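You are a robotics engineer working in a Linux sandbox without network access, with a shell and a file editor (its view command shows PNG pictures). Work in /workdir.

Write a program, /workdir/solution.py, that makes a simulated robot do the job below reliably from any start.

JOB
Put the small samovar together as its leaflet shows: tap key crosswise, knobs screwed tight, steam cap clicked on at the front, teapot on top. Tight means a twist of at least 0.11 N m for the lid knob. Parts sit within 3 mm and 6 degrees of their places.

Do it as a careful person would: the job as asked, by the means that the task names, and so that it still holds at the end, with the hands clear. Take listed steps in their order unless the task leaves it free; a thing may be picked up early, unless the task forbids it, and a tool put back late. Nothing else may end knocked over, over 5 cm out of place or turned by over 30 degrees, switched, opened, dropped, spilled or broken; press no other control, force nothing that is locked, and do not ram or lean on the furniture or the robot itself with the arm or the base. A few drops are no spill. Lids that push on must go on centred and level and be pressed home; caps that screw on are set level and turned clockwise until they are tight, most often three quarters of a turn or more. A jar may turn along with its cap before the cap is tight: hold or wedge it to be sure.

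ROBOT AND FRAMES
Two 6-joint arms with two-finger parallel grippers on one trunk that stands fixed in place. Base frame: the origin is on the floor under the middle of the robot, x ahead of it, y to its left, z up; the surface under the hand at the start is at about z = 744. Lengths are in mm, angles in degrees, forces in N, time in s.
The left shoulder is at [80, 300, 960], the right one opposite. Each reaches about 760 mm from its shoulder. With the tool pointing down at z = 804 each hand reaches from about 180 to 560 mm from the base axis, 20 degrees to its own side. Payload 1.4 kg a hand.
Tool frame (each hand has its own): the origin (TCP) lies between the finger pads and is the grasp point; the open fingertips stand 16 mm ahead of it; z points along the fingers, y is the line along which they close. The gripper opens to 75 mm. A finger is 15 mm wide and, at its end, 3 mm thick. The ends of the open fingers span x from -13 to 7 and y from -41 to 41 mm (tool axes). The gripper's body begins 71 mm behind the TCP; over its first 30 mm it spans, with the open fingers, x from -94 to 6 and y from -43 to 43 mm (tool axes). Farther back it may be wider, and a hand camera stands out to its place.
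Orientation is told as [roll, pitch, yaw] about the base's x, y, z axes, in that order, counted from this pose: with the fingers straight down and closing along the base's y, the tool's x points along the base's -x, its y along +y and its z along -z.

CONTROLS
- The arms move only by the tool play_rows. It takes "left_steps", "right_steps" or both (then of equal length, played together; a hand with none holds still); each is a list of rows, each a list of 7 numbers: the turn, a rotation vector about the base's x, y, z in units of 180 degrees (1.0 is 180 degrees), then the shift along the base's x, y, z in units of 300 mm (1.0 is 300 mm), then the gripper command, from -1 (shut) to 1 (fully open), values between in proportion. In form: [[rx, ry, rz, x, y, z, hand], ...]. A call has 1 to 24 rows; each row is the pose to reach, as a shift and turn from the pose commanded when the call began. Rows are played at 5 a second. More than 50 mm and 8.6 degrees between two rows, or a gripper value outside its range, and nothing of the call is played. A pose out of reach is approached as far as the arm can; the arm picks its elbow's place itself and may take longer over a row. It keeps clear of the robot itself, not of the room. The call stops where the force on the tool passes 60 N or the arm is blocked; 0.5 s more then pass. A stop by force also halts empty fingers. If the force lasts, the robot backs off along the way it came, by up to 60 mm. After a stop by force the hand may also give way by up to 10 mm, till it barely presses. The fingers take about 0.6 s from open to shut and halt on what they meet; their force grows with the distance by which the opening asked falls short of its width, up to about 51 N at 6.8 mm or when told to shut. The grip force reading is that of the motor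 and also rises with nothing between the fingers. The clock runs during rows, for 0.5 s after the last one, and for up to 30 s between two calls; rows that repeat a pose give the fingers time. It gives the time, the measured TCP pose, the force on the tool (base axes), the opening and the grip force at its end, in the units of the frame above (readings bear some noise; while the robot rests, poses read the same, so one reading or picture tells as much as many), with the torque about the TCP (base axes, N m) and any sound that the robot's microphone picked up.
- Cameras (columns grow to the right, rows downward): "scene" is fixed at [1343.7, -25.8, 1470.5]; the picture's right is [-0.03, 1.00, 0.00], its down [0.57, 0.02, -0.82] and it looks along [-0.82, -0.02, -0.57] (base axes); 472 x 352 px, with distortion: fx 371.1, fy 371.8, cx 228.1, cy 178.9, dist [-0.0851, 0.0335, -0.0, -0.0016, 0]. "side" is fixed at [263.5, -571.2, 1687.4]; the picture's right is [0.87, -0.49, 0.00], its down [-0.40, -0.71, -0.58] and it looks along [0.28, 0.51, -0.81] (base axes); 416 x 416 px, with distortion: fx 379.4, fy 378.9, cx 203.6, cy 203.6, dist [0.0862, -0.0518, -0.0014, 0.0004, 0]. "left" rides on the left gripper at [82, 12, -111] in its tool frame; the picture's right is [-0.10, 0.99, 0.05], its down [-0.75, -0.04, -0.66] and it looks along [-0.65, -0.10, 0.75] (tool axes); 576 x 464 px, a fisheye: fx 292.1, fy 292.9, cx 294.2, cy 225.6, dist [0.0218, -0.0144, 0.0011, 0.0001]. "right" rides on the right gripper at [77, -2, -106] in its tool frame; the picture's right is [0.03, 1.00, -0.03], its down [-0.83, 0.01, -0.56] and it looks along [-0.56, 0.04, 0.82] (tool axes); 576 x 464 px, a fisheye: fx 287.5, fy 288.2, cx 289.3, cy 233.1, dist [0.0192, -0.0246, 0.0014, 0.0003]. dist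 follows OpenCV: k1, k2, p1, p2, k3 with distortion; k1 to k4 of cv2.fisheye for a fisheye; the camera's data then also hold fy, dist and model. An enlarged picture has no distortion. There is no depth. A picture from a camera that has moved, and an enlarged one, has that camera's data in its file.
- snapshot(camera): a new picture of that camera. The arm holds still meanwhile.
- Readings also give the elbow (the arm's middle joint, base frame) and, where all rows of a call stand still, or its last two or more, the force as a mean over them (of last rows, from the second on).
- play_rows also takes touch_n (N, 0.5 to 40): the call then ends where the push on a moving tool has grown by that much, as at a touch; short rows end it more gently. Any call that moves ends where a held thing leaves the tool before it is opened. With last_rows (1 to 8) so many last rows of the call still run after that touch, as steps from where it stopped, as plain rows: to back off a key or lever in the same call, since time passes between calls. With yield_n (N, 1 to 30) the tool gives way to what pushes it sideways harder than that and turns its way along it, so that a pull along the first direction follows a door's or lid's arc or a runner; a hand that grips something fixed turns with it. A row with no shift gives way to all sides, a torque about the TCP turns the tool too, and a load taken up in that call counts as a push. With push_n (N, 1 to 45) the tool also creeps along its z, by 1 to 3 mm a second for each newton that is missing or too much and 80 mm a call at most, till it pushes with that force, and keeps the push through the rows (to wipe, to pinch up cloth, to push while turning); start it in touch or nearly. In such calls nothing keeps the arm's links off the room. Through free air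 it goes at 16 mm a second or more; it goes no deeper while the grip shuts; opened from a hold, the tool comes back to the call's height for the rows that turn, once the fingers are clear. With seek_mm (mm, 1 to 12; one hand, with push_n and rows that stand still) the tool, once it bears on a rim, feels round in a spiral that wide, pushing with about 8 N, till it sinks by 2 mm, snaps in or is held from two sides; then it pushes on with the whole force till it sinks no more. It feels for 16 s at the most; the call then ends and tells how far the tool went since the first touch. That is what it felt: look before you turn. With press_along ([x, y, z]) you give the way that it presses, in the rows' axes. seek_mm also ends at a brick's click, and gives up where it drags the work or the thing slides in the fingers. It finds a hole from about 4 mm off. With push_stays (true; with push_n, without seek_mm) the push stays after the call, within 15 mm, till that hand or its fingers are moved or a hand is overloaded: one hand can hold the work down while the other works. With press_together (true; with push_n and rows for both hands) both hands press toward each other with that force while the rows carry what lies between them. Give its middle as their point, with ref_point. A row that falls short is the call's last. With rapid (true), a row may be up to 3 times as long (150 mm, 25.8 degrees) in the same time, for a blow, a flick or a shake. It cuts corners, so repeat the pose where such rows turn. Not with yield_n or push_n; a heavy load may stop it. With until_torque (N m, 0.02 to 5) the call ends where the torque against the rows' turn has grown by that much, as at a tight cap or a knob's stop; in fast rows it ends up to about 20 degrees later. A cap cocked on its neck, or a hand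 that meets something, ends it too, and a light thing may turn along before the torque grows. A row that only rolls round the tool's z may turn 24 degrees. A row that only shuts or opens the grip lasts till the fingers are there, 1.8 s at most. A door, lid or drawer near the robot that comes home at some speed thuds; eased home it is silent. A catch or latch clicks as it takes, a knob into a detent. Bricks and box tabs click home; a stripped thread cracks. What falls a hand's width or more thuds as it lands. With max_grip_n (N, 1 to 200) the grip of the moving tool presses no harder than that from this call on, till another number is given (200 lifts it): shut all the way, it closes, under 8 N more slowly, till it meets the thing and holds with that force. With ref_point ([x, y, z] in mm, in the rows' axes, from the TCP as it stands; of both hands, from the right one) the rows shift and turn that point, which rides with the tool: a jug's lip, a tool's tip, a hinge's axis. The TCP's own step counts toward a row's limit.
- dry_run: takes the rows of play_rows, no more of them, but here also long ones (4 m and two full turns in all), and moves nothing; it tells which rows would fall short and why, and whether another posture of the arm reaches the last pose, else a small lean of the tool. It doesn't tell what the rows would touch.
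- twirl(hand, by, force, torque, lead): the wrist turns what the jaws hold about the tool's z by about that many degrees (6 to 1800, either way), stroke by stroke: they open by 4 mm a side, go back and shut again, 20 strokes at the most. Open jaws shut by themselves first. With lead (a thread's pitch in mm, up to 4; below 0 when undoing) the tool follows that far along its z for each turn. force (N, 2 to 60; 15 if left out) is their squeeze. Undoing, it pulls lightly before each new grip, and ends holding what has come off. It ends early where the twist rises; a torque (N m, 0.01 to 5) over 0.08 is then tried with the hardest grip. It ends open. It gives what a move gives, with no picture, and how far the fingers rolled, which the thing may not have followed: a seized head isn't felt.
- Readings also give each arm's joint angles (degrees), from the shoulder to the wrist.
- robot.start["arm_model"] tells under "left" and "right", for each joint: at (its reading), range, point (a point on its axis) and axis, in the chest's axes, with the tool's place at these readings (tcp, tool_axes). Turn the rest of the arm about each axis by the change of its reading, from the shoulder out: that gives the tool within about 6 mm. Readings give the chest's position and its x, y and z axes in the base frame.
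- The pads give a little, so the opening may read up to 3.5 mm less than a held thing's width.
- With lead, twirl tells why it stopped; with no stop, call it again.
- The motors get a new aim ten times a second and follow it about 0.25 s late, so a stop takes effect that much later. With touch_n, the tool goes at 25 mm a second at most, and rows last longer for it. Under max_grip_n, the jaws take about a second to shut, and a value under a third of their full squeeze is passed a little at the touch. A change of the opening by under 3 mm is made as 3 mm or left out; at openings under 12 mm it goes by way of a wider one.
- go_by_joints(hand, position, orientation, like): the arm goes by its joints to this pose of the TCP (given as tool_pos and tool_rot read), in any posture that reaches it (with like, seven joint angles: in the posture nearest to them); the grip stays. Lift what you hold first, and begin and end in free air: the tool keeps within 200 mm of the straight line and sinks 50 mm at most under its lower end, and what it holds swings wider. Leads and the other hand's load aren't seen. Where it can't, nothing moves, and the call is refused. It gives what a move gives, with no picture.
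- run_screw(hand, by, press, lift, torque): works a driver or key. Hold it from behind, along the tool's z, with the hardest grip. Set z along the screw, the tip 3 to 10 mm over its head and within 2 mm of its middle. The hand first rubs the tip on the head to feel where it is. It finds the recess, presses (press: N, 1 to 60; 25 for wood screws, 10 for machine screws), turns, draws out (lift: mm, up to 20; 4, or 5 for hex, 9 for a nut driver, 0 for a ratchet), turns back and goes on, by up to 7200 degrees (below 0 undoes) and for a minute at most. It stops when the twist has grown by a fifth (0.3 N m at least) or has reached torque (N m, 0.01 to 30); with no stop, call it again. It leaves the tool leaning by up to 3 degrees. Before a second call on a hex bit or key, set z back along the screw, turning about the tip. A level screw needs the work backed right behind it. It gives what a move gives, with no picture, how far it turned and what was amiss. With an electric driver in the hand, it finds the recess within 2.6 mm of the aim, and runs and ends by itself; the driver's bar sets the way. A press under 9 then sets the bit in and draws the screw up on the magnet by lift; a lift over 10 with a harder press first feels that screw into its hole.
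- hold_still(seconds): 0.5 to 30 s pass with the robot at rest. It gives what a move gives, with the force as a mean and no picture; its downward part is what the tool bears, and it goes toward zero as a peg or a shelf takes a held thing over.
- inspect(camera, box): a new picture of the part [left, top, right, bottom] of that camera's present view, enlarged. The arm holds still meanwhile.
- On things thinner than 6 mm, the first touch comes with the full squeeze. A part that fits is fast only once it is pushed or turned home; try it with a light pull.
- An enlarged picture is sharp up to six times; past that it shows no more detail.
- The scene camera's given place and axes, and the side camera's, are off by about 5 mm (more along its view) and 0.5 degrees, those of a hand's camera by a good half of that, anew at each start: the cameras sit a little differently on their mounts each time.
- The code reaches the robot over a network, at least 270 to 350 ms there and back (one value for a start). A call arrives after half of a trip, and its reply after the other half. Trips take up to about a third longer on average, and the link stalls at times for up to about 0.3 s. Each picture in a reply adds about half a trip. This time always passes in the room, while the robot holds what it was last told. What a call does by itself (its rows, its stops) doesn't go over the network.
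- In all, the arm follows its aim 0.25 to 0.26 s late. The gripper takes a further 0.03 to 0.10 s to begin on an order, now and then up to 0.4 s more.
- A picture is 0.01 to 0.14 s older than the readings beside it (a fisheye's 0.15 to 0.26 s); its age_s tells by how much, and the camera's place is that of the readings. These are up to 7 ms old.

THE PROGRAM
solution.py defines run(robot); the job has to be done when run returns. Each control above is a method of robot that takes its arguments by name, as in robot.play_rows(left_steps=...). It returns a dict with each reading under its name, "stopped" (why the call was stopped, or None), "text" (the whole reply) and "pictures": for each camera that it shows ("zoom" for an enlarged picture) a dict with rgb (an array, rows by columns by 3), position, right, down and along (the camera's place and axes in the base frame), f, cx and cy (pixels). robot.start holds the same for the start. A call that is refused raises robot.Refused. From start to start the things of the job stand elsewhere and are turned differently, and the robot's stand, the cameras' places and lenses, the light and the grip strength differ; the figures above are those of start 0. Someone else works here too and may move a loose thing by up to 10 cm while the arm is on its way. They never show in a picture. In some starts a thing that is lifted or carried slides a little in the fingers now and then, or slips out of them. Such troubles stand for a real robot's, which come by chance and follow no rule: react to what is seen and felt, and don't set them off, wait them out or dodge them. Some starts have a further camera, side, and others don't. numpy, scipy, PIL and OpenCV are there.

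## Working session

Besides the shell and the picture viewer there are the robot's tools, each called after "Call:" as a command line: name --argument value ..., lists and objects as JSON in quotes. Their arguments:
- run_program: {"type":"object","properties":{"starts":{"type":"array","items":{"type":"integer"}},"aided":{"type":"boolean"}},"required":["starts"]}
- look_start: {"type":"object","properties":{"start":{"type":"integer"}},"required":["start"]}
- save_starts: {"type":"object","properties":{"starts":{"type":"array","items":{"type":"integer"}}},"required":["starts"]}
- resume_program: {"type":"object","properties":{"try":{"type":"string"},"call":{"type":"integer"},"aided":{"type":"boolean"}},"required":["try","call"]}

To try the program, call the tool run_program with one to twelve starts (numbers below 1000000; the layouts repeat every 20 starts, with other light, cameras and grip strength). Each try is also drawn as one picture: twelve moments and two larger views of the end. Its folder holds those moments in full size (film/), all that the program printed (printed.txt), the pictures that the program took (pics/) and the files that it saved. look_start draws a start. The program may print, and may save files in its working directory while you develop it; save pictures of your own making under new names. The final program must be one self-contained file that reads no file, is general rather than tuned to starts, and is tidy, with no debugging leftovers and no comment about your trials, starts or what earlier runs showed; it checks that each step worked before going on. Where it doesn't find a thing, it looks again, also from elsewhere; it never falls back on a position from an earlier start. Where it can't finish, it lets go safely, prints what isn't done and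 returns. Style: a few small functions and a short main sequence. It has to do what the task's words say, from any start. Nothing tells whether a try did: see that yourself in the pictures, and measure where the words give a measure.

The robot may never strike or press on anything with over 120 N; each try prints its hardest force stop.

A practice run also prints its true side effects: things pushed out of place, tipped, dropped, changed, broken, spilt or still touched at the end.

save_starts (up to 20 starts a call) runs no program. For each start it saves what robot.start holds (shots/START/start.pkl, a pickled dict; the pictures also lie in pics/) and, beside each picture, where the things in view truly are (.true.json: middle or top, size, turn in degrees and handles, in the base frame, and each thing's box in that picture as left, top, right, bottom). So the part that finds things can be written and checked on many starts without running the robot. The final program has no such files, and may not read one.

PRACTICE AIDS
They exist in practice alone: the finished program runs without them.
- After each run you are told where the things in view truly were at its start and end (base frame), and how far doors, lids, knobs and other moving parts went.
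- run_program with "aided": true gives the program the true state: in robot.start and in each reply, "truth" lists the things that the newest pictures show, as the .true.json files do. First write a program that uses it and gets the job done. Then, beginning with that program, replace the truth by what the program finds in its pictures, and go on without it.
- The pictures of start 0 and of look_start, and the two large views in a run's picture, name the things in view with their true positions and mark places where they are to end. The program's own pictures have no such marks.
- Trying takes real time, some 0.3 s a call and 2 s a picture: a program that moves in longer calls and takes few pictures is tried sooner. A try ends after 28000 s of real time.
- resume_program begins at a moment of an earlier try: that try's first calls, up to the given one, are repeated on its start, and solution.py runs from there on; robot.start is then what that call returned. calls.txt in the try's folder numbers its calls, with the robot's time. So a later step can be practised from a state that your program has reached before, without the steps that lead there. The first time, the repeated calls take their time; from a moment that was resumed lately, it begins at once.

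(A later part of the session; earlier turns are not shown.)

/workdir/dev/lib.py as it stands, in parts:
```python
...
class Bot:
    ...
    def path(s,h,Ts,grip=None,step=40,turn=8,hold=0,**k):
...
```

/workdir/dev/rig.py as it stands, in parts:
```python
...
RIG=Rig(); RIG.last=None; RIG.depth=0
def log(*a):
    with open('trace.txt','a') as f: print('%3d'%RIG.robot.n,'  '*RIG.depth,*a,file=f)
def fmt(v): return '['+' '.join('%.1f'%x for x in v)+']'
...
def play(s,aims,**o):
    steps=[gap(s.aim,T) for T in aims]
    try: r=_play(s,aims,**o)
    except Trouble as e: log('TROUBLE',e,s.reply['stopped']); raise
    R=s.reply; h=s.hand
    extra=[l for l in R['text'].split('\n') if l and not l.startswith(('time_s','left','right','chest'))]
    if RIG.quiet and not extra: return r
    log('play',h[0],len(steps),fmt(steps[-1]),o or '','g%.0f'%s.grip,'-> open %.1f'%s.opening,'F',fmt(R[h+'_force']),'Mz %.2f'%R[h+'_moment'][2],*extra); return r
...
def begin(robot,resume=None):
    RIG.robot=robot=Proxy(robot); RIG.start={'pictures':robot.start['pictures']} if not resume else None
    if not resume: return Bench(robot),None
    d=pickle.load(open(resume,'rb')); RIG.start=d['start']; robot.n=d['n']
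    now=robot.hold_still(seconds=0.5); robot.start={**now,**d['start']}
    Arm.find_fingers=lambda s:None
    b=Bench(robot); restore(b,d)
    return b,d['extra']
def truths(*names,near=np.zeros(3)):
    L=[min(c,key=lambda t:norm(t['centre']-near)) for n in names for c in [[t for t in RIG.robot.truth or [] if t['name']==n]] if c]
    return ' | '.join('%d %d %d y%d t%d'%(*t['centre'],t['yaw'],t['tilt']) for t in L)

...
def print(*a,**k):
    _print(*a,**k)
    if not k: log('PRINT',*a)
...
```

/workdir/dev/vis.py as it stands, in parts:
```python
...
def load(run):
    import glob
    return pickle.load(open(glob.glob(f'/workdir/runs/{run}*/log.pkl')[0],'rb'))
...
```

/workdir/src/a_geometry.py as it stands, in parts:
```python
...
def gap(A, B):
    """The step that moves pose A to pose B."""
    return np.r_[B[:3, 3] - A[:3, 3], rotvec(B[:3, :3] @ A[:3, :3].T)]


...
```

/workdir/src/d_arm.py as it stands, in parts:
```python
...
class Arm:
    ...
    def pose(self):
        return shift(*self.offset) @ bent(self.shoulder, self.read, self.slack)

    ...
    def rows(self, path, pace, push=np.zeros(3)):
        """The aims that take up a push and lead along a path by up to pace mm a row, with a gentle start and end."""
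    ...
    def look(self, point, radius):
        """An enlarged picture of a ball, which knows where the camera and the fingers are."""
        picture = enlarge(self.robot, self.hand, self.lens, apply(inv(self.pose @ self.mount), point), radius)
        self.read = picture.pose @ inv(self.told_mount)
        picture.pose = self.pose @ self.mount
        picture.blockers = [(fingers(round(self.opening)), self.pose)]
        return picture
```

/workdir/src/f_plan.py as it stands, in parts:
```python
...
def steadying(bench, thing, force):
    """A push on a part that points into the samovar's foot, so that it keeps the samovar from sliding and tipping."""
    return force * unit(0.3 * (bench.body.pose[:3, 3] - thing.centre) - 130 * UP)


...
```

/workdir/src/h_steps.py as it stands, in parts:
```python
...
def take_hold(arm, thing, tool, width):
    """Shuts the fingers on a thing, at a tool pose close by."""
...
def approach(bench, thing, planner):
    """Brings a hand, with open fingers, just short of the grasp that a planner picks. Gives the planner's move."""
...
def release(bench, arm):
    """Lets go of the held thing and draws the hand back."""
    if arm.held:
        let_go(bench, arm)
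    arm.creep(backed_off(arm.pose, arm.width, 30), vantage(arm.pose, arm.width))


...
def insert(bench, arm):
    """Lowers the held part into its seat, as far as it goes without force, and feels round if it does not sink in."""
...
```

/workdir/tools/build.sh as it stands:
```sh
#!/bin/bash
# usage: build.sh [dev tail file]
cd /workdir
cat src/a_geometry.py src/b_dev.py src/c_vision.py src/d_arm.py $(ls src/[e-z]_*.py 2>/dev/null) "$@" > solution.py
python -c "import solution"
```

```bash
cd /workdir && cat dev/rig.py dev/r1.py dev/r2.py dev/ed.py tools/steps.py tools/fits.py
```

```text
# ================================================================ development rig
import os, pickle, time, traceback
from proxy import Proxy
np.set_printoptions(precision=1, suppress=True, linewidth=200)
cv2.setNumThreads(1)
TN={'samovar':'small samovar','lid board':'samovar lid board','lid':'small samovar lid','crown':'samovar crown','teapot':'spotted teapot','teapot lid':'spotted teapot lid','lid knob 1':'lid knob','lid knob 2':'lid knob'}
class Rig: pass
RIG=Rig(); RIG.last=None; RIG.depth=0
def log(*a):
    with open('trace.txt','a') as f: print('%3d'%RIG.robot.n,'  '*RIG.depth,*a,file=f)
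def fmt(v): return '['+' '.join('%.1f'%x for x in v)+']'
def true_of(thing,T):
    L=[t for t in (RIG.robot.truth or []) if t['name']==TN.get(thing.name,thing.name)]
    c=apply(T,thing.shape.centre)
    return min(L,key=lambda t:norm(t['centre']-c)) if L else None
def err(thing,T):
    t=true_of(thing,T)
    if t is None: return ''
    return 'err%s yaw%.0f tilt%.0f/%.0f'%(fmt(apply(T,thing.shape.centre)-t['centre']),wrap(heading(T[:,0])-t['yaw'],thing.period) if thing.period else 0,angle_between(T[:3,2],UP),t['tilt'])
def wrapped(name,after):
    f=globals()[name]
    def g(*a,**k):
        RIG.depth+=1
        try: r=f(*a,**k)
        finally: RIG.depth-=1
        after(r,*a,**k); return r
    globals()[name]=g
def save_fit(tag,name,fit):
    if RIG.last is None: return
    pics,shape,T=RIG.last; os.makedirs('fits',exist_ok=True)
    im=np.hstack([cv2.resize(M.draw(p,[(shape,T)],size=480),(480,480)) for p in pics]).copy()
    cv2.putText(im,'%d %s %s %.2f'%(RIG.robot.n,tag,name,fit.match),(4,16),0,.55,(255,255,0),2)
    cv2.imwrite('fits/%03d_%s_%s.jpg'%(RIG.robot.n,tag,name.replace(' ','')),im[...,::-1])
def _refine(r,pics,shape,*a,**k): RIG.last=([copy.copy(p) for p in pics],shape,r.pose)
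wrapped('refine',_refine)
def _see(r,bench,arm,thing,*a,**k):
    log('see',arm.hand[0],thing.name,'%.2f/%d'%(r.match,r.points),'off',fmt(arm.offset),'slack',fmt(arm.slack[2:]),err(thing,thing.pose)); save_fit('see',thing.name,r)
    RIG.robot.note(dict(call='see',n=RIG.robot.n,thing=thing.name,hand=arm.hand,match=r.match,rel=inv(RIG.last[0][0].pose)@RIG.last[2],tool=arm.pose,read=arm.read,mount=arm.mount,pose=thing.pose))
wrapped('see',_see)
def _held(r,bench,arm,*a,**k):
    t=arm.held; T=arm.pose@arm.hold; h=arm.hold
    log('held',t.name,'%.2f/%d'%(r.match,r.points),'hold',fmt(apply(h,t.shape.centre)),'axis',fmt(100*h[:3,2]),'to goal',fmt(np.r_[apply(inv(t.goal),T[:3,3]),rotvec(swing(UP,T[:3,2]))[:2],wrap(heading(T[:,0])-heading(t.goal[:,0]),t.period) if t.period else 0])); save_fit('held',t.name,r)
    RIG.robot.note(dict(call='held',n=RIG.robot.n,thing=t.name,hand=arm.hand,match=r.match,rel=inv(RIG.last[0][0].pose)@RIG.last[2],tool=arm.pose,read=arm.read,mount=arm.mount,pose=T))
wrapped('see_held',_held)
wrapped('find',lambda r,b,t,*a,**k:log('find',t.name,'%.2f'%r.match,err(t,r.pose)))
wrapped('find_samovar',lambda r,b:log('samovar',err(b.body,b.body.pose),'level %.1f'%b.level))
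wrapped('find_board',lambda r,b,t,s:log(t.name,err(t,t.pose)))
wrapped('plan',lambda m,b,t:log('plan',t.name,m.arm.hand,'lean',m.lean,'w',m.width,'cost %.1f'%m.cost,'stopover'*(m.stopover is not None)))
_play=Arm.play
def play(s,aims,**o):
    steps=[gap(s.aim,T) for T in aims]
    try: r=_play(s,aims,**o)
    except Trouble as e: log('TROUBLE',e,s.reply['stopped']); raise
    R=s.reply; h=s.hand
    extra=[l for l in R['text'].split('\n') if l and not l.startswith(('time_s','left','right','chest'))]
    if RIG.quiet and not extra: return r
    log('play',h[0],len(steps),fmt(steps[-1]),o or '','g%.0f'%s.grip,'-> open %.1f'%s.opening,'F',fmt(R[h+'_force']),'Mz %.2f'%R[h+'_moment'][2],*extra); return r
Arm.play=play
RIG.quiet=0
def quiet(name):
    f=getattr(Arm,name)
    def g(s,T,*a,**k):
        RIG.quiet+=1; n=RIG.robot.n
        try: r=f(s,T,*a,**k)
        finally: RIG.quiet-=1
        log(name,s.hand[0],'x%d'%(RIG.robot.n-n),'left',fmt(gap(s.pose,T)),'sag',fmt(s.sag[:3]),'' if r is True else r if r is False else '%.1f'%r); return r
    setattr(Arm,name,g)
quiet('settle'); quiet('lower')
_creep=Arm.creep
def creep(s,*path,push=None):
    if push is None: return _creep(s,*path)
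    RIG.quiet+=push is not None
    try: _creep(s,*path,push=push)
    finally: RIG.quiet-=push is not None
    if push is not None: log('push',fmt(gap(path[-1],s.pose)[[0,1,2,5]]),'F',fmt(s.reply[s.hand+'_force']),'Mz',s.reply[s.hand+'_moment'][2],truths(TN.get(s.held.name,s.held.name) if s.held else 'steam cap','small samovar lid','small samovar',near=s.pose[:3,3]))
Arm.creep=creep
ARM_KEYS='sag aim width offset slack doubt mount told_mount hold grip knows_errors finger_match'.split()
def state(b):
    return dict(n=RIG.robot.n,level=b.level,things={t.name:{k:getattr(t,k) for k in('pose','seated','sure','done')} for t in(b.body,*b.boards,*b.parts)},
           arms=[{**{k:getattr(a,k) for k in ARM_KEYS},'read':a.read,'opening':a.opening,'held':a.held and a.held.name} for a in b.arms])
def restore(b,d):
    b.level=d['level']; N={t.name:t for t in(b.body,*b.boards,*b.parts)}
    for n,v in d['things'].items(): N[n].__dict__.update(v)
    for a,v in zip(b.arms,d['arms']): a.__dict__.update(v); a.held=N.get(v['held'])
    return N
def checkpoint(b,tag,**extra):
    pickle.dump(dict(state(b),start=RIG.start,extra=extra),open('cp_%03d.pkl'%RIG.robot.n,'wb')); log('=== checkpoint',tag)
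def cased(name):
    f=globals()[name]
    def g(b,arm,*a,**k):
        s=state(b); r=f(b,arm,*a,**k)
        RIG.robot.note(dict(call='case',fn=name,hand=arm.hand,args=[x.name if isinstance(x,Thing) else x for x in a],kw=k,before=s,after=state(b),match=r.match)); return r
    globals()[name]=g
cased('see'); cased('see_held')
def begin(robot,resume=None):
    RIG.robot=robot=Proxy(robot); RIG.start={'pictures':robot.start['pictures']} if not resume else None
    if not resume: return Bench(robot),None
    d=pickle.load(open(resume,'rb')); RIG.start=d['start']; robot.n=d['n']
    now=robot.hold_still(seconds=0.5); robot.start={**now,**d['start']}
    Arm.find_fingers=lambda s:None
    b=Bench(robot); restore(b,d)
    return b,d['extra']
def truths(*names,near=np.zeros(3)):
    L=[min(c,key=lambda t:norm(t['centre']-near)) for n in names for c in [[t for t in RIG.robot.truth or [] if t['name']==n]] if c]
    return ' | '.join('%d %d %d y%d t%d'%(*t['centre'],t['yaw'],t['tilt']) for t in L)

def _mis(r,b,arm,t,*a,**k):
    log('MISFIT',t.name,fmt(r),'true',truths(TN.get(t.name,t.name),near=t.centre),'/',truths(TN.get(t.parent.name,t.parent.name)),'/',truths('small samovar'))
wrapped('misfit',_mis)
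for _n in('plan_turn','plan_press','plan_strokes'): wrapped(_n,lambda m,b,t,_n=_n:log(_n,t.name,m.arm.hand,'lean',m.lean,'cost %.1f'%m.cost,getattr(m,'sweep','')))
wrapped('find_nearby',lambda r,b,a,t,*x:(log('nearby',t.name,r,r and err(t,t.pose)),save_fit('near',t.name,Fit(None,r))))
wrapped('screw_tight',lambda r,b,t:log('TIGHT',t.name,t.turned))
wrapped('withdraw',lambda r,b,a:log('withdrawn',a.hand))
wrapped('survey',lambda r,b:checkpoint(b,'survey'))
wrapped('seat',lambda r,b,t:checkpoint(b,t.name+' seated'))
wrapped('persist',lambda r,b,t:(checkpoint(b,t.name+' done'),log('time',RIG.robot.st['time_s'],'real %d'%(time.time()-RIG.t0),'cpu %d'%time.process_time())))
RIG.t0=time.time()
_print=print
def print(*a,**k):
    _print(*a,**k)
    if not k: log('PRINT',*a)
_install=install
def install(b,t):
    if t.failures>RIG.patience: t.failures=99; raise Trouble('enough')
    _install(b,t)
RIG.patience=3
def trial(robot,names=None,resume=None):
    b,_=begin(robot,resume)
    try:
        if not resume:
            for a in b.arms: make_way(a)
            survey(b)
        for t in b.parts:
            if not names or t.name in names: persist(b,t)
    except (Trouble,robot.Refused) as e: print('Giving up',e)
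    except Exception: log(traceback.format_exc()); raise
    finish(b)
def run(robot): trial(robot)
def run(robot):
    b,_=begin(robot,'/workdir/runs/023_start4/cp_112.pkl'); cap=b.cap
    m=approach(b,cap,plan_press); a=m.arm; top=apply(cap.pose,18.75*UP); bearing=heading((cap.pose@m.grasp)[:,1])-90
    R=rot(bearing*UP); T0=aimed(bearing,25,top)@shift(*-FINGERTIP)
    a.settle(raised(T0,8)); see(b,a,cap)
    def show(*t): log('PROBE',*t,fmt(R.T@gap(T0,a.pose)[:3]),a.opening,fmt(R.T@a.reply['right_force']))
    def snap(n):
        p=a.look(top,22); cv2.imwrite('p_%s.jpg'%n,p.rgb[...,::-1])
    for g,xs in((0,(-4,0,3,6,9)),(11,(-3,2,7))):
        a.set_grip(g,max_grip_n=200)
        for x in xs:
            T=shift(*(R@[x,0,0]))@T0
            a.settle(raised(T,3),1); a.creep(raised(T,-2)); show(g,x,'half'); a.creep(raised(T,-7)); show(g,x); snap('%d_%d'%(g,x)); a.follow([raised(T,5)],7)
    T=shift(*(R@[2,0,0]))@T0
    a.settle(raised(T,3)); a.creep(raised(T,-6)); T=a.pose
    for f in range(4,30,4):
        a.play(a.rows([T],4,steadying(b,cap,f))); show('press',f)
        if norm(gap(T,a.pose)[:2])>10: break
    snap('end')
    a.ease(); a.creep(raised(T0,30))
def sub(p,a,b):
    p='/workdir/'+p; s=open(p).read(); assert a in s,(p,a[:60]); open(p,'w').write(s.replace(a,b))
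def between(p,a,b,new):
    p='/workdir/'+p; s=open(p).read(); i=s.index(a); j=s.index(b,i+1) if b else len(s); open(p,'w').write(s[:i]+new+s[j:])
import sys; sys.path.insert(0,'/workdir/dev')
import pickle,numpy as np
from scipy.spatial.transform import Rotation as Ro
fmt=lambda v:'['+' '.join('%.1f'%x for x in v)+']'
run,h,a,b=sys.argv[1:5]; names=sys.argv[5:]; P0=None
f=open(f'/workdir/runs/{run.replace("_","_start")}/log.pks','rb')
while 1:
    try: e=pickle.load(f)
    except EOFError: break
    if e['call']=='play_rows' and int(a)<=e['n']<=int(b) and h+'_steps' in e['args']:
        st=e['st']; P=np.array(st[h+'_tool_pos']); R=Ro.from_euler('xyz',st[h+'_tool_rot'],degrees=True)
        if P0 is None: P0,R0=P,R
        r=np.array(e['args'][h+'_steps'])
        print(e['n'],len(r),'at',fmt(np.r_[P-P0,(R*R0.inv()).as_rotvec(degrees=True)]),'o',st[h+'_opening'],'F',fmt(st[h+'_force']),*['| %d %d %d y%d t%d'%(*t['centre'],t['yaw'],t['tilt']) for n in names for t in e['truth'] or [] if t['name']==n])
import sys,glob,cv2,numpy as np
sys.path.insert(0,'/workdir/dev')
from vis import tile
ims=[]; sc=.8; cols=4
for a in sys.argv[1:]:
    if a[0]=='x': sc=float(a[1:]); cols=int(3.3/sc); continue
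    run,ns=a.split(':')
    for n in ns.split(','):
        for f in sorted(glob.glob(f'/workdir/runs/{run.replace("_","_start")}/fits/{int(n):03d}_*')):
            im=cv2.imread(f)[...,::-1]; ims+=[im[:,k:k+480] for k in range(0,im.shape[1],480)]
tile(ims,'/tmp/o.jpg',min(cols,len(ims)),sc)
```

```bash
cd /workdir && ls runs | tail -20 && cat dev/proxy.py && for r in runs/023_* runs/024_*; do echo == $r; grep -n -A14 "plan_press" $r/trace.txt | grep -E "plan_press" | head -2; grep -E "push|heard" $r/trace.txt | cut -c1-140 | head -12; done
```

```text
018_start14
018_start3
018_start8
019_start3
020_start14
020_start3
020_start8
021_start14
021_start3
021_start8
022_start3
023_start0
023_start12
023_start15
023_start4
023_start7
023_start9
024_start4
025_start4
026_start4
import pickle, cv2, numpy as np
class Proxy:
    """Logs every call; pictures are kept as JPEG."""
    def __init__(s,robot): s.r=robot; s.start=robot.start; s.Refused=robot.Refused; s.st=robot.start; s.tag=''; s.f=open('log.pks','wb'); s.n=0; s.truth=robot.start.get('truth'); s.extra=None
    def __getattr__(s,name):
        def call(**k):
            r=getattr(s.r,name)(**k); s.n+=1
            if 'left_tool_pos' in r: s.st=r
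            if r.get('truth'): s.truth=r['truth']
            e=dict(call=name,args=k,n=s.n,name=s.tag,cam=k.get('camera'),text=r.get('text'),truth=r.get('truth'),st={a:b for a,b in s.st.items() if a not in('pictures','arm_model','truth')})
            for d in (r.get('pictures') or {}).values():
                e['pic']={**d,'rgb':cv2.imencode('.jpg',d['rgb'],[1,96,cv2.IMWRITE_JPEG_SAMPLING_FACTOR,cv2.IMWRITE_JPEG_SAMPLING_FACTOR_444])[1]}
            s.note(e); return r
        return call
    def note(s,e): pickle.dump(e,s.f); s.f.flush()
def read_log(path):
    out=[]
    with open(path,'rb') as f:
        while 1:
            try: e=pickle.load(f)
            except (EOFError,pickle.UnpicklingError): return out
            if 'pic' in e: e['pic']['rgb']=cv2.imdecode(e['pic']['rgb'],1)
            out.append(e)
== runs/023_start0
98:119    plan_press steam cap right lean 30.0 cost 6.0 
129    push [-1.0 -1.5 -2.8 -0.1] F [-0.7 -1.6 6.7] Mz 0.0 513 -11 913 y16 t0 | 560 -19 905 y-100 t0 | 528 -12 843 y-101 t0
130    play r 21 [-15.1 -10.8 -26.5 -3.0 4.9 0.0]  g0 -> open 17.8 F [-3.9 -0.3 11.4] Mz -0.01 heard: snap
130    push [-2.0 -2.0 -5.1 -0.1] F [-3.9 -0.3 11.4] Mz -0.01 513 -11 912 y16 t0 | 560 -19 905 y-100 t0 | 528 -12 843 y-101 t0
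131    push [-3.0 -2.4 -7.1 -0.1] F [-2.5 -0.1 16.2] Mz -0.01 513 -11 912 y17 t0 | 560 -19 905 y-100 t0 | 528 -12 843 y-101 t0
132    push [-4.7 -3.4 -10.5 0.0] F [-2.0 0.3 23.4] Mz -0.01 513 -11 912 y17 t0 | 560 -19 905 y-100 t0 | 528 -12 843 y-101 t0
133    push [-5.5 -3.6 -16.8 -0.0] F [-3.8 -1.2 27.1] Mz -0.03 513 -11 912 y18 t0 | 560 -19 905 y-100 t0 | 528 -12 843 y-101 t0
134    push [-5.7 -3.8 -18.7 0.2] F [-1.2 1.5 33.4] Mz 0.02 513 -11 912 y18 t0 | 560 -19 905 y-100 t0 | 528 -12 843 y-101 t0
135    push [-6.5 -4.3 -22.3 -0.2] F [-1.2 0.6 38.1] Mz 0.04 513 -11 912 y19 t0 | 560 -19 905 y-100 t0 | 528 -12 843 y-101 t0
136    play r 22 [87.0 60.9 103.6 15.2 -24.7 0.0]  g0 -> open 17.8 F [2.8 4.0 11.8] Mz -0.06 heard: pop
138    play r 1 [0.0 0.0 0.0 0.0 0.0 0.0]  g33 -> open 32.6 F [-1.2 -1.9 2.6] Mz 0.01 heard: snap
== runs/023_start12
== runs/023_start15
== runs/023_start4
93:112    plan_press steam cap right lean 15.0 cost 1.4 
122    push [-0.8 -0.4 -1.0 -0.1] F [-2.5 -1.3 6.8] Mz 0.02 398 -227 903 y-20 t0 | 445 -237 894 y-101 t0 | 413 -230 832 y-101 t0
123    push [-0.6 -1.3 -1.6 -0.1] F [-1.8 -0.6 12.8] Mz 0.03 398 -227 903 y-20 t0 | 445 -237 894 y-101 t0 | 413 -230 832 y-101 t0
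124    push [-0.9 -1.5 -2.5 -0.2] F [-2.4 -0.2 19.0] Mz -0.01 398 -227 903 y-20 t0 | 445 -237 894 y-101 t0 | 413 -230 832 y-101 t0
125    push [-1.2 -1.4 -3.6 -0.2] F [-3.1 -1.1 22.7] Mz -0.01 398 -228 903 y-20 t0 | 445 -237 894 y-101 t0 | 413 -230 832 y-101 t0
126    push [-3.5 -1.8 -8.5 -0.1] F [-1.1 0.7 27.0] Mz -0.01 398 -228 902 y-20 t0 | 445 -237 894 y-101 t0 | 413 -230 832 y-101 t0
127    push [-3.7 -1.9 -9.4 -0.1] F [-4.4 0.4 31.5] Mz -0.02 398 -228 902 y-20 t0 | 445 -237 894 y-101 t0 | 413 -230 832 y-101 t0
128    play r 17 [-9.7 -3.0 -9.3 -0.7 2.4 -0.0]  g0 -> open 17.4 F [-2.9 1.2 36.6] Mz 0.03 heard: snap
128    push [-4.4 -1.9 -11.3 -0.4] F [-2.9 1.2 36.6] Mz 0.03 398 -227 901 y-20 t0 | 445 -237 894 y-101 t0 | 413 -230 832 y-101 t0
== runs/023_start7
80:103    plan_press steam cap right lean 15.0 cost 1.8 
116:134    plan_press steam cap right lean 15.0 cost 2.1 
113    push [0.2 -0.2 -1.3 -0.0] F [-1.2 -0.3 6.6] Mz 0.02 354 -42 913 y68 t0 | 400 -33 904 y-79 t0 | 367 -39 843 y-79 t0
114    push [0.1 -0.4 -1.9 -0.2] F [-2.2 -2.5 11.9] Mz 0.02 354 -42 913 y68 t1 | 400 -33 904 y-79 t0 | 367 -39 843 y-79 t0
115    push [0.3 -0.9 -2.4 -0.1] F [-1.9 -0.3 18.6] Mz -0.06 354 -42 913 y68 t0 | 400 -33 904 y-79 t0 | 367 -39 843 y-79 t0
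116    play r 18 [-6.2 -6.7 -13.2 -2.0 2.0 -0.0]  g0 -> open 17.6 F [-1.4 -0.5 22.7] Mz -0.01 heard: snap
116    push [-0.5 -1.7 -5.8 0.0] F [-1.4 -0.5 22.7] Mz -0.01 353 -42 912 y65 t0 | 400 -33 904 y-79 t0 | 367 -39 843 y-79 t0
117    push [-1.7 -2.1 -11.1 -0.2] F [-3.6 -1.1 25.5] Mz 0.02 353 -42 912 y63 t0 | 400 -33 904 y-79 t0 | 367 -39 843 y-79 t0
118    push [-1.4 -2.7 -15.6 0.1] F [-1.2 0.8 31.0] Mz 0.02 353 -42 912 y62 t0 | 400 -33 904 y-79 t0 | 367 -39 843 y-79 t0
119    push [-1.6 -2.9 -16.1 -0.1] F [-1.8 -0.3 36.4] Mz 0.0 353 -42 912 y62 t0 | 400 -33 904 y-79 t0 | 367 -39 843 y-79 t0
136    play r 1 [0.0 0.0 0.0 0.0 0.0 0.0]  g33 -> open 32.8 F [-0.7 -1.8 -1.2] Mz -0.04 heard: thud stops so far: 1, the hardest at 134 N
== runs/023_start9
119:138    plan_press steam cap right lean 10.0 cost 2.2 
149    push [-1.5 -0.1 -2.3 -0.1] F [2.0 0.8 8.4] Mz -0.05 409 -87 900 y-30 t1 | 361 -86 891 y88 t0 | 393 -87 830 y87 t0
150    push [-2.4 -0.1 -3.3 0.0] F [0.0 -0.5 11.2] Mz 0.01 409 -87 900 y-30 t1 | 361 -86 891 y88 t0 | 393 -87 830 y87 t0
151    push [-3.0 -0.0 -4.7 0.0] F [-0.3 -0.4 16.2] Mz 0.03 409 -87 900 y-30 t0 | 361 -86 891 y88 t0 | 393 -87 830 y87 t0
152    play r 18 [-10.7 -5.3 -13.5 -1.6 3.0 0.0]  g0 -> open 17.8 F [0.6 -0.6 20.5] Mz -0.01 heard: snap
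152    push [-4.5 -0.2 -7.7 0.2] F [0.6 -0.6 20.5] Mz -0.01 409 -87 899 y-30 t0 | 361 -86 891 y88 t0 | 393 -87 830 y87 t0
153    push [-5.6 -0.5 -9.7 0.0] F [2.2 -0.7 26.4] Mz 0.0 409 -87 899 y-30 t0 | 361 -86 891 y88 t0 | 393 -87 830 y87 t0
154    push [-6.7 -1.0 -13.6 0.0] F [1.0 -0.6 30.2] Mz 0.01 409 -87 899 y-30 t0 | 361 -86 891 y88 t0 | 393 -87 830 y87 t0
155    push [-7.0 -0.9 -14.8 0.1] F [-0.7 -1.2 35.4] Mz -0.01 409 -87 899 y-30 t0 | 361 -86 891 y88 t0 | 393 -87 830 y87 t0
== runs/024_start4
1:115  plan_press steam cap right lean 15.0 cost 1.4 
```

```bash
cd /workdir && sed -n 88,108p runs/023_start7/trace.txt | cut -c1-200; python - <<'E'
import sys; sys.path.insert(0,'dev')
import pickle,numpy as np
np.set_printoptions(precision=1,suppress=True,linewidth=200)
f=open('runs/023_start7/log.pks','rb')
while 1:
    try: e=pickle.load(f)
    except EOFError: break
    if e['call']=='play_rows' and 120<=e['n']<=121:
        r=np.array(e['args']['right_steps']); print(e['n']); print(np.c_[r[:,:3]*180,r[:,3:6]*300][::3]); print(e['text'])
E
```

```text
110    play r 15 [-0.4 1.6 -2.6 0.0 -0.0 -1.2]  g33 -> open 32.4 F [-0.4 -0.9 -1.7] Mz -0.03
111    settle r x1 left [0.5 -0.8 0.2 0.0 0.0 -0.0] sag [-0.1 0.4 0.9] 
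112    play r 1 [0.0 0.0 0.0 0.0 0.0 0.0] {'max_grip_n': 200.0} g0 -> open 17.6 F [-0.2 0.3 -0.7] Mz 0.00
113    push [0.2 -0.2 -1.3 -0.0] F [-1.2 -0.3 6.6] Mz 0.02 354 -42 913 y68 t0 | 400 -33 904 y-79 t0 | 367 -39 843 y-79 t0
114    push [0.1 -0.4 -1.9 -0.2] F [-2.2 -2.5 11.9] Mz 0.02 354 -42 913 y68 t1 | 400 -33 904 y-79 t0 | 367 -39 843 y-79 t0
115    push [0.3 -0.9 -2.4 -0.1] F [-1.9 -0.3 18.6] Mz -0.06 354 -42 913 y68 t0 | 400 -33 904 y-79 t0 | 367 -39 843 y-79 t0
116    play r 18 [-6.2 -6.7 -13.2 -2.0 2.0 -0.0]  g0 -> open 17.6 F [-1.4 -0.5 22.7] Mz -0.01 heard: snap
116    push [-0.5 -1.7 -5.8 0.0] F [-1.4 -0.5 22.7] Mz -0.01 353 -42 912 y65 t0 | 400 -33 904 y-79 t0 | 367 -39 843 y-79 t0
117    push [-1.7 -2.1 -11.1 -0.2] F [-3.6 -1.1 25.5] Mz 0.02 353 -42 912 y63 t0 | 400 -33 904 y-79 t0 | 367 -39 843 y-79 t0
118    push [-1.4 -2.7 -15.6 0.1] F [-1.2 0.8 31.0] Mz 0.02 353 -42 912 y62 t0 | 400 -33 904 y-79 t0 | 367 -39 843 y-79 t0
119    push [-1.6 -2.9 -16.1 -0.1] F [-1.8 -0.3 36.4] Mz 0.0 353 -42 912 y62 t0 | 400 -33 904 y-79 t0 | 367 -39 843 y-79 t0
120    TROUBLE the right arm was stopped (stopped in row 11 (right hand): the force on the tool passed its limit at 134 N (the readings are from after the stop); the commanded pose is now the measured
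120    PRINT steam cap: the right arm was stopped (stopped in row 11 (right hand): the force on the tool passed its limit at 134 N (the readings are from after the stop); the commanded pose is now the
120    withdrawn left
121      play r 5 [3.1 5.4 19.9 0.5 -1.2 -0.2]  g0 -> open 17.6 F [-1.4 -1.3 -0.8] Mz 0.03 stops so far: 1, the hardest at 134 N
122      play r 24 [-9.3 -8.4 50.6 -0.5 1.1 0.2]  g0 -> open 17.6 F [5.3 4.6 4.0] Mz 0.00 stops so far: 1, the hardest at 134 N
123      play r 16 [-124.9 -563.9 65.4 -2.5 -10.0 -95.3]  g0 -> open 17.6 F [-2.3 7.7 -5.5] Mz -0.06 stops so far: 1, the hardest at 134 N
123    withdrawn right
127      samovar err[9.2 -4.4 4.3] yaw0 tilt0/0 level 742.2
129      lid board 
131      teapot board 
120
[[  0.4  -0.4   0.    1.4   1.5   2.7]
 [  3.1  -3.1   0.1  10.   10.6  18.9]
 [  5.7  -5.8   0.1  18.5  19.6  35.2]
 [  8.3  -8.5   0.2  27.1  28.7  51.4]
 [ 10.9 -11.2   0.2  35.7  37.7  67.6]
 [ 13.1 -13.4   0.3  42.8  45.3  81.1]]
time_s: 318.2
left_tool_pos: [228.8, 625.6, 1062.4]
left_tool_rot: [-0.9, -24.1, 66.8]
left_force: [0.2, 0.6, 0.8]
left_moment: [-0.03, -0.02, -0.01]
left_opening: 62.6
left_grip_force: 0.0
left_joint angles: [-62.7, 10.8, 0.0, 74.4, 70.7, 90.7, 3.7]
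left_elbow: [92.1, 362.0, 1218.9]
right_tool_pos: [355.5, -50.6, 924.6]
right_tool_rot: [-2.2, -13.6, 29.1]
right_force: [-1.6, -1.8, 0.3]
right_moment: [0.0, -0.04, 0.0]
right_opening: 17.6
right_grip_force: 57.0
right_joint angles: [41.0, 23.5, 0.0, 87.9, 55.8, 94.9, 11.6]
right_elbow: [154.9, -218.0, 1201.9]
right joints allow a turn about the tool's z of: [110.0, -130.0]
chest position: [-0.1, -0.2, 960.0]
chest axes: [[1.0, 0.0, 0.0], [0.0, 1.0, 0.0], [0.0, 0.0, 1.0]]
heard: pop
stops so far: 1, the hardest at 134 N
stopped in row 11 (right hand): the force on the tool passed its limit at 134 N (the readings are from after the stop); the commanded pose is now the measured one
121
[[ 0.5 -1.1 -0.2  5.2  6.3  1.1]
 [-0.4  1.1  0.1 -7.4 -7.2 17.7]]
time_s: 320.1
left_tool_pos: [228.7, 625.7, 1062.3]
left_tool_rot: [-0.9, -24.1, 66.8]
left_force: [0.3, 0.0, 0.0]
left_moment: [-0.02, -0.04, -0.03]
left_opening: 62.6
left_grip_force: 0.0
left_joint angles: [-62.7, 10.8, 0.0, 74.4, 70.7, 90.7, 3.7]
left_elbow: [92.1, 362.0, 1218.9]
right_tool_pos: [355.5, -48.0, 938.2]
right_tool_rot: [-2.4, -13.6, 28.9]
right_force: [-1.4, -1.3, -0.8]
right_moment: [-0.02, 0.04, 0.03]
right_opening: 17.6
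right_grip_force: 57.1
right_joint angles: [41.3, 23.6, 0.0, 84.7, 58.9, 95.2, 12.1]
right_elbow: [154.0, -217.1, 1201.8]
right joints allow a turn about the tool's z of: [110.0, -130.0]
chest position: [-0.1, -0.2, 960.0]
chest axes: [[1.0, 0.0, 0.0], [0.0, 1.0, 0.0], [0.0, 0.0, 1.0]]
stops so far: 1, the hardest at 134 N
```

```bash
cd /workdir && cat > dev/r2.py <<'E'
def run(robot):
    b,_=begin(robot,'/workdir/runs/023_start4/cp_112.pkl'); cap=b.cap
    m=approach(b,cap,plan_press); a=m.arm
    take_hold(a,cap,cap.pose@m.grasp,m.width); T=a.pose
    def show(*t): log('PROBE',*t,fmt(gap(T,a.pose)),a.opening,fmt(a.reply['right_force']),a.heard,truths('steam cap'))
    RIG.quiet=1
    for f in range(6,52,3):
        a.play(a.rows([T],4,steadying(b,cap,f))); show('press',f)
        if 'snap' in a.heard: break
    p=a.look(cap.centre,22); cv2.imwrite('p_a.jpg',p.rgb[...,::-1])
    T=a.pose
    for f in range(f-6,-1,-6):
        a.play(a.rows([T],4,steadying(b,cap,f))); show('ease',f)
    release(b,a); show('end')
E
tools/build.sh dev/rig.py dev/r2.py
```

```text
(no output)
```

Call:
resume_program --try "023_start4" --call 112 --aided true

```text
start 4: the program ran to its end; ended at 341 s after 39 calls; force stops 0; side effects: none; picture: runs/027_start4/film.png
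truly, at the start (base frame, mm): small samovar middle [412.0, -231.0, 832.0], turned -101.0 degrees; tap key middle [315.0, 17.0, 772.0], turned -110.0 degrees; small samovar lid middle [461.0, 8.0, 758.0], turned -74.0 degrees; samovar crown middle [395.0, -425.0, 761.0], turned -163.0 degrees; spotted teapot middle [237.0, -468.0, 772.0], turned -39.0 degrees; spotted teapot lid middle [337.0, -542.0, 757.0], turned -96.0 degrees; lid knob middle [341.0, 126.0, 753.0], turned -49.0 degrees; lid knob middle [308.0, 65.0, 753.0], turned 78.0 degrees; steam cap middle [193.0, -379.0, 751.0], turned -151.0 degrees; teapot board middle [272.0, -463.0, 739.0], turned -108.0 degrees; samovar lid board middle [412.0, 47.0, 748.0], turned -106.0 degrees
truly, at the end (base frame, mm): small samovar middle [413.0, -230.0, 832.0], turned -101.0 degrees; tap key middle [315.0, 17.0, 772.0], turned -110.0 degrees; small samovar lid middle [446.0, -236.0, 894.0], turned -101.0 degrees; samovar crown middle [395.0, -425.0, 761.0], turned -163.0 degrees; spotted teapot middle [237.0, -468.0, 772.0], turned -39.0 degrees; spotted teapot lid middle [337.0, -542.0, 757.0], turned -96.0 degrees; lid knob middle [343.0, 128.0, 753.0], turned 42.0 degrees; lid knob middle [311.0, 65.0, 753.0], turned -11.0 degrees; steam cap middle [399.0, -227.0, 902.0], turned -19.0 degrees; teapot board middle [273.0, -463.0, 739.0], turned -108.0 degrees; samovar lid board middle [412.0, 47.0, 748.0], turned -106.0 degrees; samovar leaflet middle [652.0, -493.0, 866.0], turned -112.0 degrees
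```

```bash
cd /workdir && grep -E "PROBE|TROUBLE" runs/027_*/trace.txt | cut -c1-150
```

```text
126  PROBE press 6 [-0.2 -0.1 -0.6 -0.1 0.2 -0.2] 17.4 [1.0 0.5 5.2]  399 -227 903 y-19 t0
127  PROBE press 9 [-0.4 0.5 -1.1 0.0 0.1 -0.0] 17.4 [0.0 -0.2 8.3]  399 -227 903 y-19 t0
128  PROBE press 12 [-0.6 0.9 -1.5 -0.1 0.3 -0.0] 17.4 [-1.6 -0.9 10.8]  399 -227 903 y-19 t0
129  PROBE press 15 [-0.3 -0.0 -2.1 -0.2 0.2 -0.1] 17.4 [-3.2 -1.4 12.6]  399 -227 903 y-19 t0
130  PROBE press 18 [-0.5 0.7 -2.6 -0.2 0.1 -0.1] 17.4 [0.3 -0.1 18.1]  399 -227 903 y-19 t0
131  PROBE press 21 [-0.4 -0.6 -2.6 -0.2 0.1 -0.2] 17.4 [-0.7 0.5 19.4]  399 -227 903 y-19 t0
132  PROBE press 24 [-0.4 -0.8 -3.1 -0.3 0.1 -0.2] 17.4 [-2.0 1.0 21.6]  399 -227 903 y-19 t0
133  PROBE press 27 [-2.0 -1.2 -4.6 -0.2 0.4 -0.2] 17.4 [-0.5 -0.3 23.5]  399 -227 903 y-19 t0
134  PROBE press 30 [-2.4 -0.8 -7.5 -0.3 1.0 -0.3] 17.4 [-2.4 -0.7 23.7]  399 -227 902 y-19 t0
135  PROBE press 33 [-3.3 -1.0 -8.8 -0.3 1.0 -0.3] 17.4 [-3.5 -1.5 27.3]  399 -227 902 y-19 t0
136  PROBE press 36 [-3.2 -1.4 -9.2 -0.4 1.0 -0.1] 17.4 [-3.1 0.8 29.9]  399 -227 902 y-19 t0
137  PROBE press 39 [-3.5 -1.5 -9.4 -0.5 1.3 -0.3] 17.4 [-3.1 0.6 31.6]  399 -227 902 y-19 t0
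138  PROBE press 42 [-3.6 -1.4 -9.9 -0.5 1.3 -0.2] 17.4 [-1.3 0.8 35.6]  399 -227 902 y-19 t0
139  PROBE press 45 [-4.2 -1.5 -11.0 -0.4 1.4 -0.2] 17.4 [-1.9 0.5 37.8] heard: snap 399 -227 901 y-19 t0
141  PROBE ease 39 [0.3 -0.2 0.3 0.1 -0.2 -0.1] 17.4 [-3.4 0.2 36.8] heard: snap 399 -227 901 y-19 t0
142  PROBE ease 33 [0.6 -0.3 0.8 0.1 -0.2 -0.0] 17.4 [-0.4 0.9 33.1] heard: snap 399 -227 901 y-19 t0
143  PROBE ease 27 [1.3 1.7 2.4 0.1 -0.5 0.0] 17.4 [-3.5 -0.2 25.9] heard: snap 399 -227 901 y-19 t0
144  PROBE ease 21 [3.2 0.7 6.7 0.3 -1.2 -0.1] 17.4 [-4.1 -0.9 21.8] heard: snap 399 -227 901 y-19 t0
145  PROBE ease 15 [3.3 0.3 7.5 0.3 -1.1 -0.1] 17.4 [-6.1 0.2 16.6] heard: snap 399 -227 901 y-19 t0
146  PROBE ease 9 [3.4 1.1 8.2 0.4 -1.3 -0.0] 17.4 [-1.4 -1.0 12.3] heard: snap 399 -227 901 y-19 t0
147  PROBE ease 3 [3.5 1.0 8.5 0.3 -1.5 -0.0] 17.4 [-0.9 -0.9 8.9] heard: snap 399 -227 901 y-19 t0
151  PROBE end [-3.7 2.4 79.2 0.4 -1.7 0.0] 32.5 [0.2 0.2 0.7] heard: snap 399 -227 902 y-19 t0
```

```bash
cd /workdir && grep -l "slipped" runs/*/trace.txt; grep -h -o "heard: [a-z, ]*" runs/*/trace.txt | sort | uniq -c; for r in 011_start7 023_start9; do grep -B9 -A1 -m1 "TROUBLE.*slipped" runs/$r/trace.txt | cut -c1-260; done; cat runs/023_start9/printed.txt
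```

```text
runs/023_start9/trace.txt
      1 heard: pop
      6 heard: snap
      9 heard: snap 
      1 heard: thud stops so far
166      see r crown 0.76/538 off [0.7 -5.5 -2.2] slack [0.2 2.3 -0.0 -2.4] err[-9.4 -7.6 -1.3] yaw0 tilt0/0
167      play r 3 [23.9 -2.1 -27.3 0.1 -0.1 -0.2]  g75 -> open 74.6 F [-1.6 -0.1 1.4] Mz -0.02
168      settle r x1 left [0.2 0.4 -0.0 -0.1 -0.2 -0.1] sag [0.0 0.0 0.0] 
169      see r crown 0.71/523 off [0.6 -5.4 -2.3] slack [0.2 2.3 -0.1 -2.3] err[-9.4 -7.6 -1.3] yaw0 tilt0/0
170      play r 15 [1.9 -0.3 -0.7 0.0 -0.0 0.4]  g75 -> open 74.6 F [1.0 0.0 0.1] Mz 0.03
171      settle r x1 left [0.4 0.0 0.5 -0.1 -0.2 0.1] sag [0.0 0.0 0.0] 
172      play r 1 [0.0 0.0 0.0 0.0 0.0 0.0] {'max_grip_n': 30.0} g0 -> open 70.8 F [1.4 -0.3 0.6] Mz -0.01
173      play r 5 [0.8 -0.2 33.0 0.1 -0.2 -0.1]  g0 -> open 70.8 F [-0.4 0.8 -2.2] Mz -0.03
174      held crown 0.69/528 hold [5.3 0.0 24.0] axis [-41.8 0.2 -90.9] to goal [-239.3 -48.0 -140.0 -0.0 0.6 0.0]
175      TROUBLE it has slipped out of the fingers stopped in row 5 (right hand): the held thing left the tool; the commanded pose is now the measured one
175    PRINT crown: it has slipped out of the fingers
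crown: it has slipped out of the fingers
crown: it is nowhere to be seen
crown: enough
Giving up enough
Not done: tap key, lid knob 1, lid knob 2, crown, teapot, teapot lid
```

```bash
cd /workdir && cat dev/cal2.py dev/bundle.py dev/replay.py; grep -n "teapot " runs/023_start0/trace.txt | grep -v "lid" | cut -c1-150
```

```text
import sys; sys.path.insert(0,'/workdir/dev')
from replay import cases
from bundle import *
runs=sys.argv[1].split(','); P=params(); items=[]
for e in cases(runs,lambda c:c['thing'] in('lid','samovar') and (c['seated'] or c['after']['n']%int(sys.argv[2])==0)):
    if e['fit'].match<.27: continue
    pics,shape,T=e['last']; b=e['b']
    which=('stack' if e['seated'] else 'lid') if e['thing']=='lid' else 'covered' if b.lid.seated else 'body'
    for p in pics: p.blockers=p.blockers+[(t.shape,T@inv(e['obj'].pose)@t.pose) for t in b.stack(e['obj']) if t not in(b.lid,b.body)]
    items.append(Item(pics,'joint',T,T,[30,30,30,*[.7 if e['fn']=='see' else 3]*2,5],(which,),3 if which=='stack' else 1,e['id'])); items[-1].match=e['fit'].match
p={**{'l.'+k:v for k,v in P['lid'].items()},**{'b.'+k:v for k,v in P['body'].items()}}
free=[k for k in p if k not in 'l.R l.z1 l.zm l.zc b.R b.zr b.zn1 b.zi b.fx b.fr b.zc'.split()]
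def rep(): print({w:round(np.mean([i.match for i in items if i.args==(w,)]),3) for w in('lid','body','covered','stack')})
rep(); p=bundle(items,'joint',p,free,(2,1.5,1.5,1.2,1,1,1,1),sig=1.); rep()
for n,c in(('lid','l.'),('body','b.')): store(n,{k[2:]:v for k,v in p.items() if k[:2]==c})
show([i for i in items if i.args==('stack',)][:3],p,500,3)
import sys; sys.path.insert(0,'/workdir/dev')
from calib import *
from scipy.spatial import cKDTree
class Item:
    def __init__(s,pics,n,T,prior,spread,args=(),w=1.,id=''): s.pics,s.n,s.T,s.prior,s.spread,s.args,s.w,s.id=pics,n,T,prior,np.array(spread,float),args,w,id; s.match=0
def edge_of(shape,P,W):
    e=shape.edges; a=e[:,:3]; d=e[:,3:6]-a; L=norm(d,axis=1)+1e-9; u=d/L[:,None]
    t=(P@u.T-(a*u).sum(1))
    d2=(P*P).sum(1)[:,None]-2*P@a.T+(a*a).sum(1)-t*t+np.maximum(0,np.maximum(-t,t-L))**2+(1-W@u.T)
    k=d2.argmin(1); return k,t[np.arange(len(k)),k]/L[k]
def dedges(s0,s1,eps):
    a,b=s0.edges[:,:6],s1.edges[:,:6]
    if a.shape==b.shape and abs(a-b).max()<6*eps: return (b-a)/eps
    b=np.vstack([b,b[:,[3,4,5,0,1,2]]]); d,k=cKDTree(b).query(a); return (b[k]-a)/eps*(d<10*eps)[:,None]
def bundle(items,n,p,free,widths,sig=1.5,p0=None,count=400,minmatch=0.,scale=None):
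    p=dict(p); p0=dict(p0 or p); free=[k for k in free]; eps=.02
    for width in widths:
        cache={}
        def shp(args):
            if args not in cache:
                s0=build(n,p,*args); cache[args]=s0,np.stack([dedges(s0,build(n,{**p,k:p[k]+eps},*args),eps) for k in free],-1)
            return cache[args]
        H=np.eye(len(free))/sig**2; g=np.array([p0[k]-p[k] for k in free])/sig**2; back=[]
        for it in items:
            s,D=shp(it.args); f=refine(it.pics,s,it.T,it.prior,it.spread,(width,),count); it.T=f.pose; it.match=f.match
            if f.match<=minmatch: continue
            rows=[]
            for pic in it.pics:
                P,W=outline(pic,s,it.T,count)
                if len(P)<6: continue
                off,tr,J=pull(pic,it.T,P,W,width); k,t=edge_of(s,P,W)
                dP=D[k,:3]*(1-t)[:,None,None]+D[k,3:]*t[:,None,None]
                rows.append((off,tr,J,np.einsum('ni,nik->nk',J[:,:3]@it.T[:3,:3],dP)))
            off,tr,J,K=map(np.concatenate,zip(*rows)); w=tr/(2.5*width)**2*it.w
            S=np.diag(1/it.spread**2); A=(J.T*w)@J+S; B=(J.T*w)@K; a=(J.T*w)@off+S@gap(it.T,it.prior)
            AB=np.linalg.solve(A,np.c_[B,a]); H+=(K.T*w)@K-B.T@AB[:,:-1]; g+=(K.T*w)@off-B.T@AB[:,-1]; back.append((it,AB))
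        d=np.linalg.solve(H,g)
        for k,x in zip(free,d): p[k]+=x
        for it,AB in back: it.T=moved(it.T,AB[:,-1]-AB[:,:-1]@d)
    sd=np.sqrt(np.diag(np.linalg.inv(H)))
    print(n,'match %.3f'%np.mean([it.match for it in items]),len(back),'/',len(items),' '.join('%s=%.2f%s'%(k,p[k],'(%.1f)'%s if s>.15 else '') for k,s in zip(free,sd)))
    return p
def store(n,p):
    f='/workdir/dev/params.json'; d=json.load(open(f)) if os.path.exists(f) else {}
    d[n]={k:round(float(v),3) for k,v in p.items()}; json.dump(d,open(f,'w'))
def show(items,p,size=400,cols=4,out='/tmp/o.jpg',crop=None):
    ims=[]
    for k,it in enumerate(items):
        im=draw(it.pics[0],[(build(it.n,p,*it.args),it.T)],size=size); cv2.putText(im,f'{it.id} {it.match:.2f}',(4,14),0,.45,(255,255,0),1); ims.append(im if crop is None else im[crop])
    tile(ims,out,cols)
def readT(st,h): return pose(Rotation.from_euler('xyz',st[h+'_tool_rot'],degrees=True).as_matrix()@np.diag([-1.,1,-1]),st[h+'_tool_pos'])
def gather(n,p,runs,minmatch=0.15):
    shape=build(n,p); items=[]; last=None
    for e in views(runs):
        if e['name']=='tap' and n=='body':
            if last is not None and last[0]==e['st']['time_s'] and len(last[1].pics)==1:
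                pic=Picture(e['pic']); pic.blockers=blockers(e)
                if norm(pic.pose[:3,3]-last[1].pics[0].pose[:3,3])<1: last[1].pics.append(pic)
            continue
        if KEY.get(e['name'])!=n: continue
        r=first_fit(e,n,shape)
        if r is None: continue
        pic,f,t=r; hand=e['cam'] in HANDS
        if f.match<minmatch: continue
        it=Item([pic],n,f.pose,f.pose,[30,30,30,6,6,6] if hand else [30,30,30,2,2,2],id=e['id'][4:].replace('start','')); it.match=f.match; it.e=e; it.t=t
        items.append(it); last=e['st']['time_s'],it
    return items
import os; os.environ['OPENBLAS_NUM_THREADS']='1'
import sys,glob,time; sys.path[:0]=['/workdir/dev','/workdir']
os.makedirs('/tmp/rp',exist_ok=True); os.chdir('/tmp/rp')
import solution as S
from solution import *
from vis import tile
S.save_fit=lambda *a:None; S.log=lambda *a:None
def entries(path):
    with open(path,'rb') as f:
        while 1:
            try: yield pickle.load(f)
            except (EOFError,pickle.UnpicklingError): return
def dec(p): return {**p,'rgb':cv2.imdecode(p['rgb'],1)}
class Fake:
    n=0; truth=None
    def note(s,e): pass
    def snapshot(s,camera): return {'pictures':{camera:dec(s.snaps[camera])}}
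    def inspect(s,**k): s.last=s.queue.pop(0) if s.queue else s.last; return {'pictures':{'zoom':dec(s.last)}}
Arm.find_fingers=lambda s:None
def cases(runs,pick=lambda c:True):
    for f in sorted(sum((glob.glob(f'/workdir/runs/{r.replace("_","_start")}{"" if "_" in r else "*"}/log.pks') for r in runs),[])):
        R=Fake(); R.snaps={}; pics=[]; b=None
        for e in entries(f):
            R.truth=e.get('truth') or R.truth
            if e['call']=='snapshot': R.snaps[e['cam']]=e['pic']; R.start={**e['st'],'pictures':{}}
            if e['call']=='inspect': pics=pics[-5:]+[e]
            if e['call']=='case':
                k=HANDS.index(e['hand']); e['thing']=e['args'][0] if e['fn']!='see_held' else e['before']['arms'][k]['held']
                e['id']=f.split('/')[3].replace('start','')+':%d'%e['after']['n']; e['seated']=e['before']['things'][e['thing']]['seated']
                if not pick(e): continue
                RIG.robot=R; b=b or Bench(R); N=restore(b,e['before']); R.queue=[p['pic'] for p in pics if p['n']>e['before']['n']]
                t=time.process_time()
                e['fit']=getattr(S,e['fn'])(b,b.arms[k],*[N[a] if isinstance(a,str) else a for a in e['args']],**e['kw'])
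                e['time']=time.process_time()-t; e['last']=RIG.last; e['b']=b; e['arm']=b.arms[k]; e['obj']=N[e['thing']]; e['truth']=R.truth
                yield e
def overlay(e,k=0,size=500):
    pics,shape,T=e['last']; im=M.draw(pics[k],[(shape,T)],size=size); cv2.putText(im,'%s %.2f'%(e['id'],e['fit'].match),(4,16),0,.55,(255,255,0),2); return im
if __name__=='__main__':
    G={}
    for e in cases(sys.argv[1].split(','),eval('lambda c:'+(sys.argv[2] if len(sys.argv)>2 else 'True'))):
        G.setdefault((e['fn'],e['thing'].rstrip('12 '),e['seated']),[]).append((e['match'],e['fit'].match,e['time'],e['id']))
    for k,v in sorted(G.items()):
        a=np.array([x[:3] for x in v]); print(*k,len(v),'old %.3f new %.3f t %.1f'%tuple(a.mean(0)),'worst',*['%s %.2f'%(x[3],x[1]) for x in sorted(v,key=lambda x:x[1])[:3]])
5: 14    teapot board 
7: 16    find teapot 0.46 err[-7.7 3.6 -5.5] yaw-0 tilt1/0
184:198      teapot board 
185:199      find teapot 0.45 err[-6.5 3.2 -5.5] yaw0 tilt1/0
221:235      plan teapot right lean 60.0 w 46.0 cost 1.6 
224:238      see r teapot 0.39/352 off [-4.4 6.7 -8.9] slack [0.1 0.7 0.1 -1.2] err[-7.1 4.0 -5.5] yaw-180 tilt0/0
225:238      plan teapot right lean 55.0 w 46.0 cost 1.0 
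227:240      see r teapot 0.36/388 off [-5.2 5.5 -6.4] slack [0.1 0.6 -0.3 -1.4] err[-6.5 3.2 -5.5] yaw0 tilt0/0
228:240      plan teapot right lean 60.0 w 46.0 cost 1.7 
230:242      see r teapot 0.36/365 off [-4.3 3.3 -8.3] slack [0.1 0.5 -0.1 -1.2] err[-6.5 3.2 -5.5] yaw0 tilt0/0
233:245      see r teapot 0.31/361 off [-5.3 4.8 -8.3] slack [0.1 0.5 0.2 -1.1] err[-6.5 3.2 -5.5] yaw-0 tilt0/0
238:251      held teapot 0.30/324 hold [23.5 0.2 24.1] axis [-87.4 -0.3 -48.6] to goal [243.7 -30.4 -173.6 0.8 0.9 -129.4]
240:253      held teapot 0.24/312 hold [23.5 0.2 24.1] axis [-87.4 -0.3 -48.6] to goal [0.8 0.5 35.5 -0.1 0.3 -0.6]
249:265      teapot board 
256:269      held teapot 0.25/316 hold [23.5 0.2 24.1] axis [-87.4 -0.3 -48.6] to goal [2.7 -1.8 37.1 0.0 0.2 -0.6]
265:281      teapot board 
275:285  held teapot 0.30/314 hold [24.7 -0.1 26.1] axis [-84.9 -0.8 -52.8] to goal [221.2 -104.1 -179.2 -1.6 -1.2 -145.1]
```

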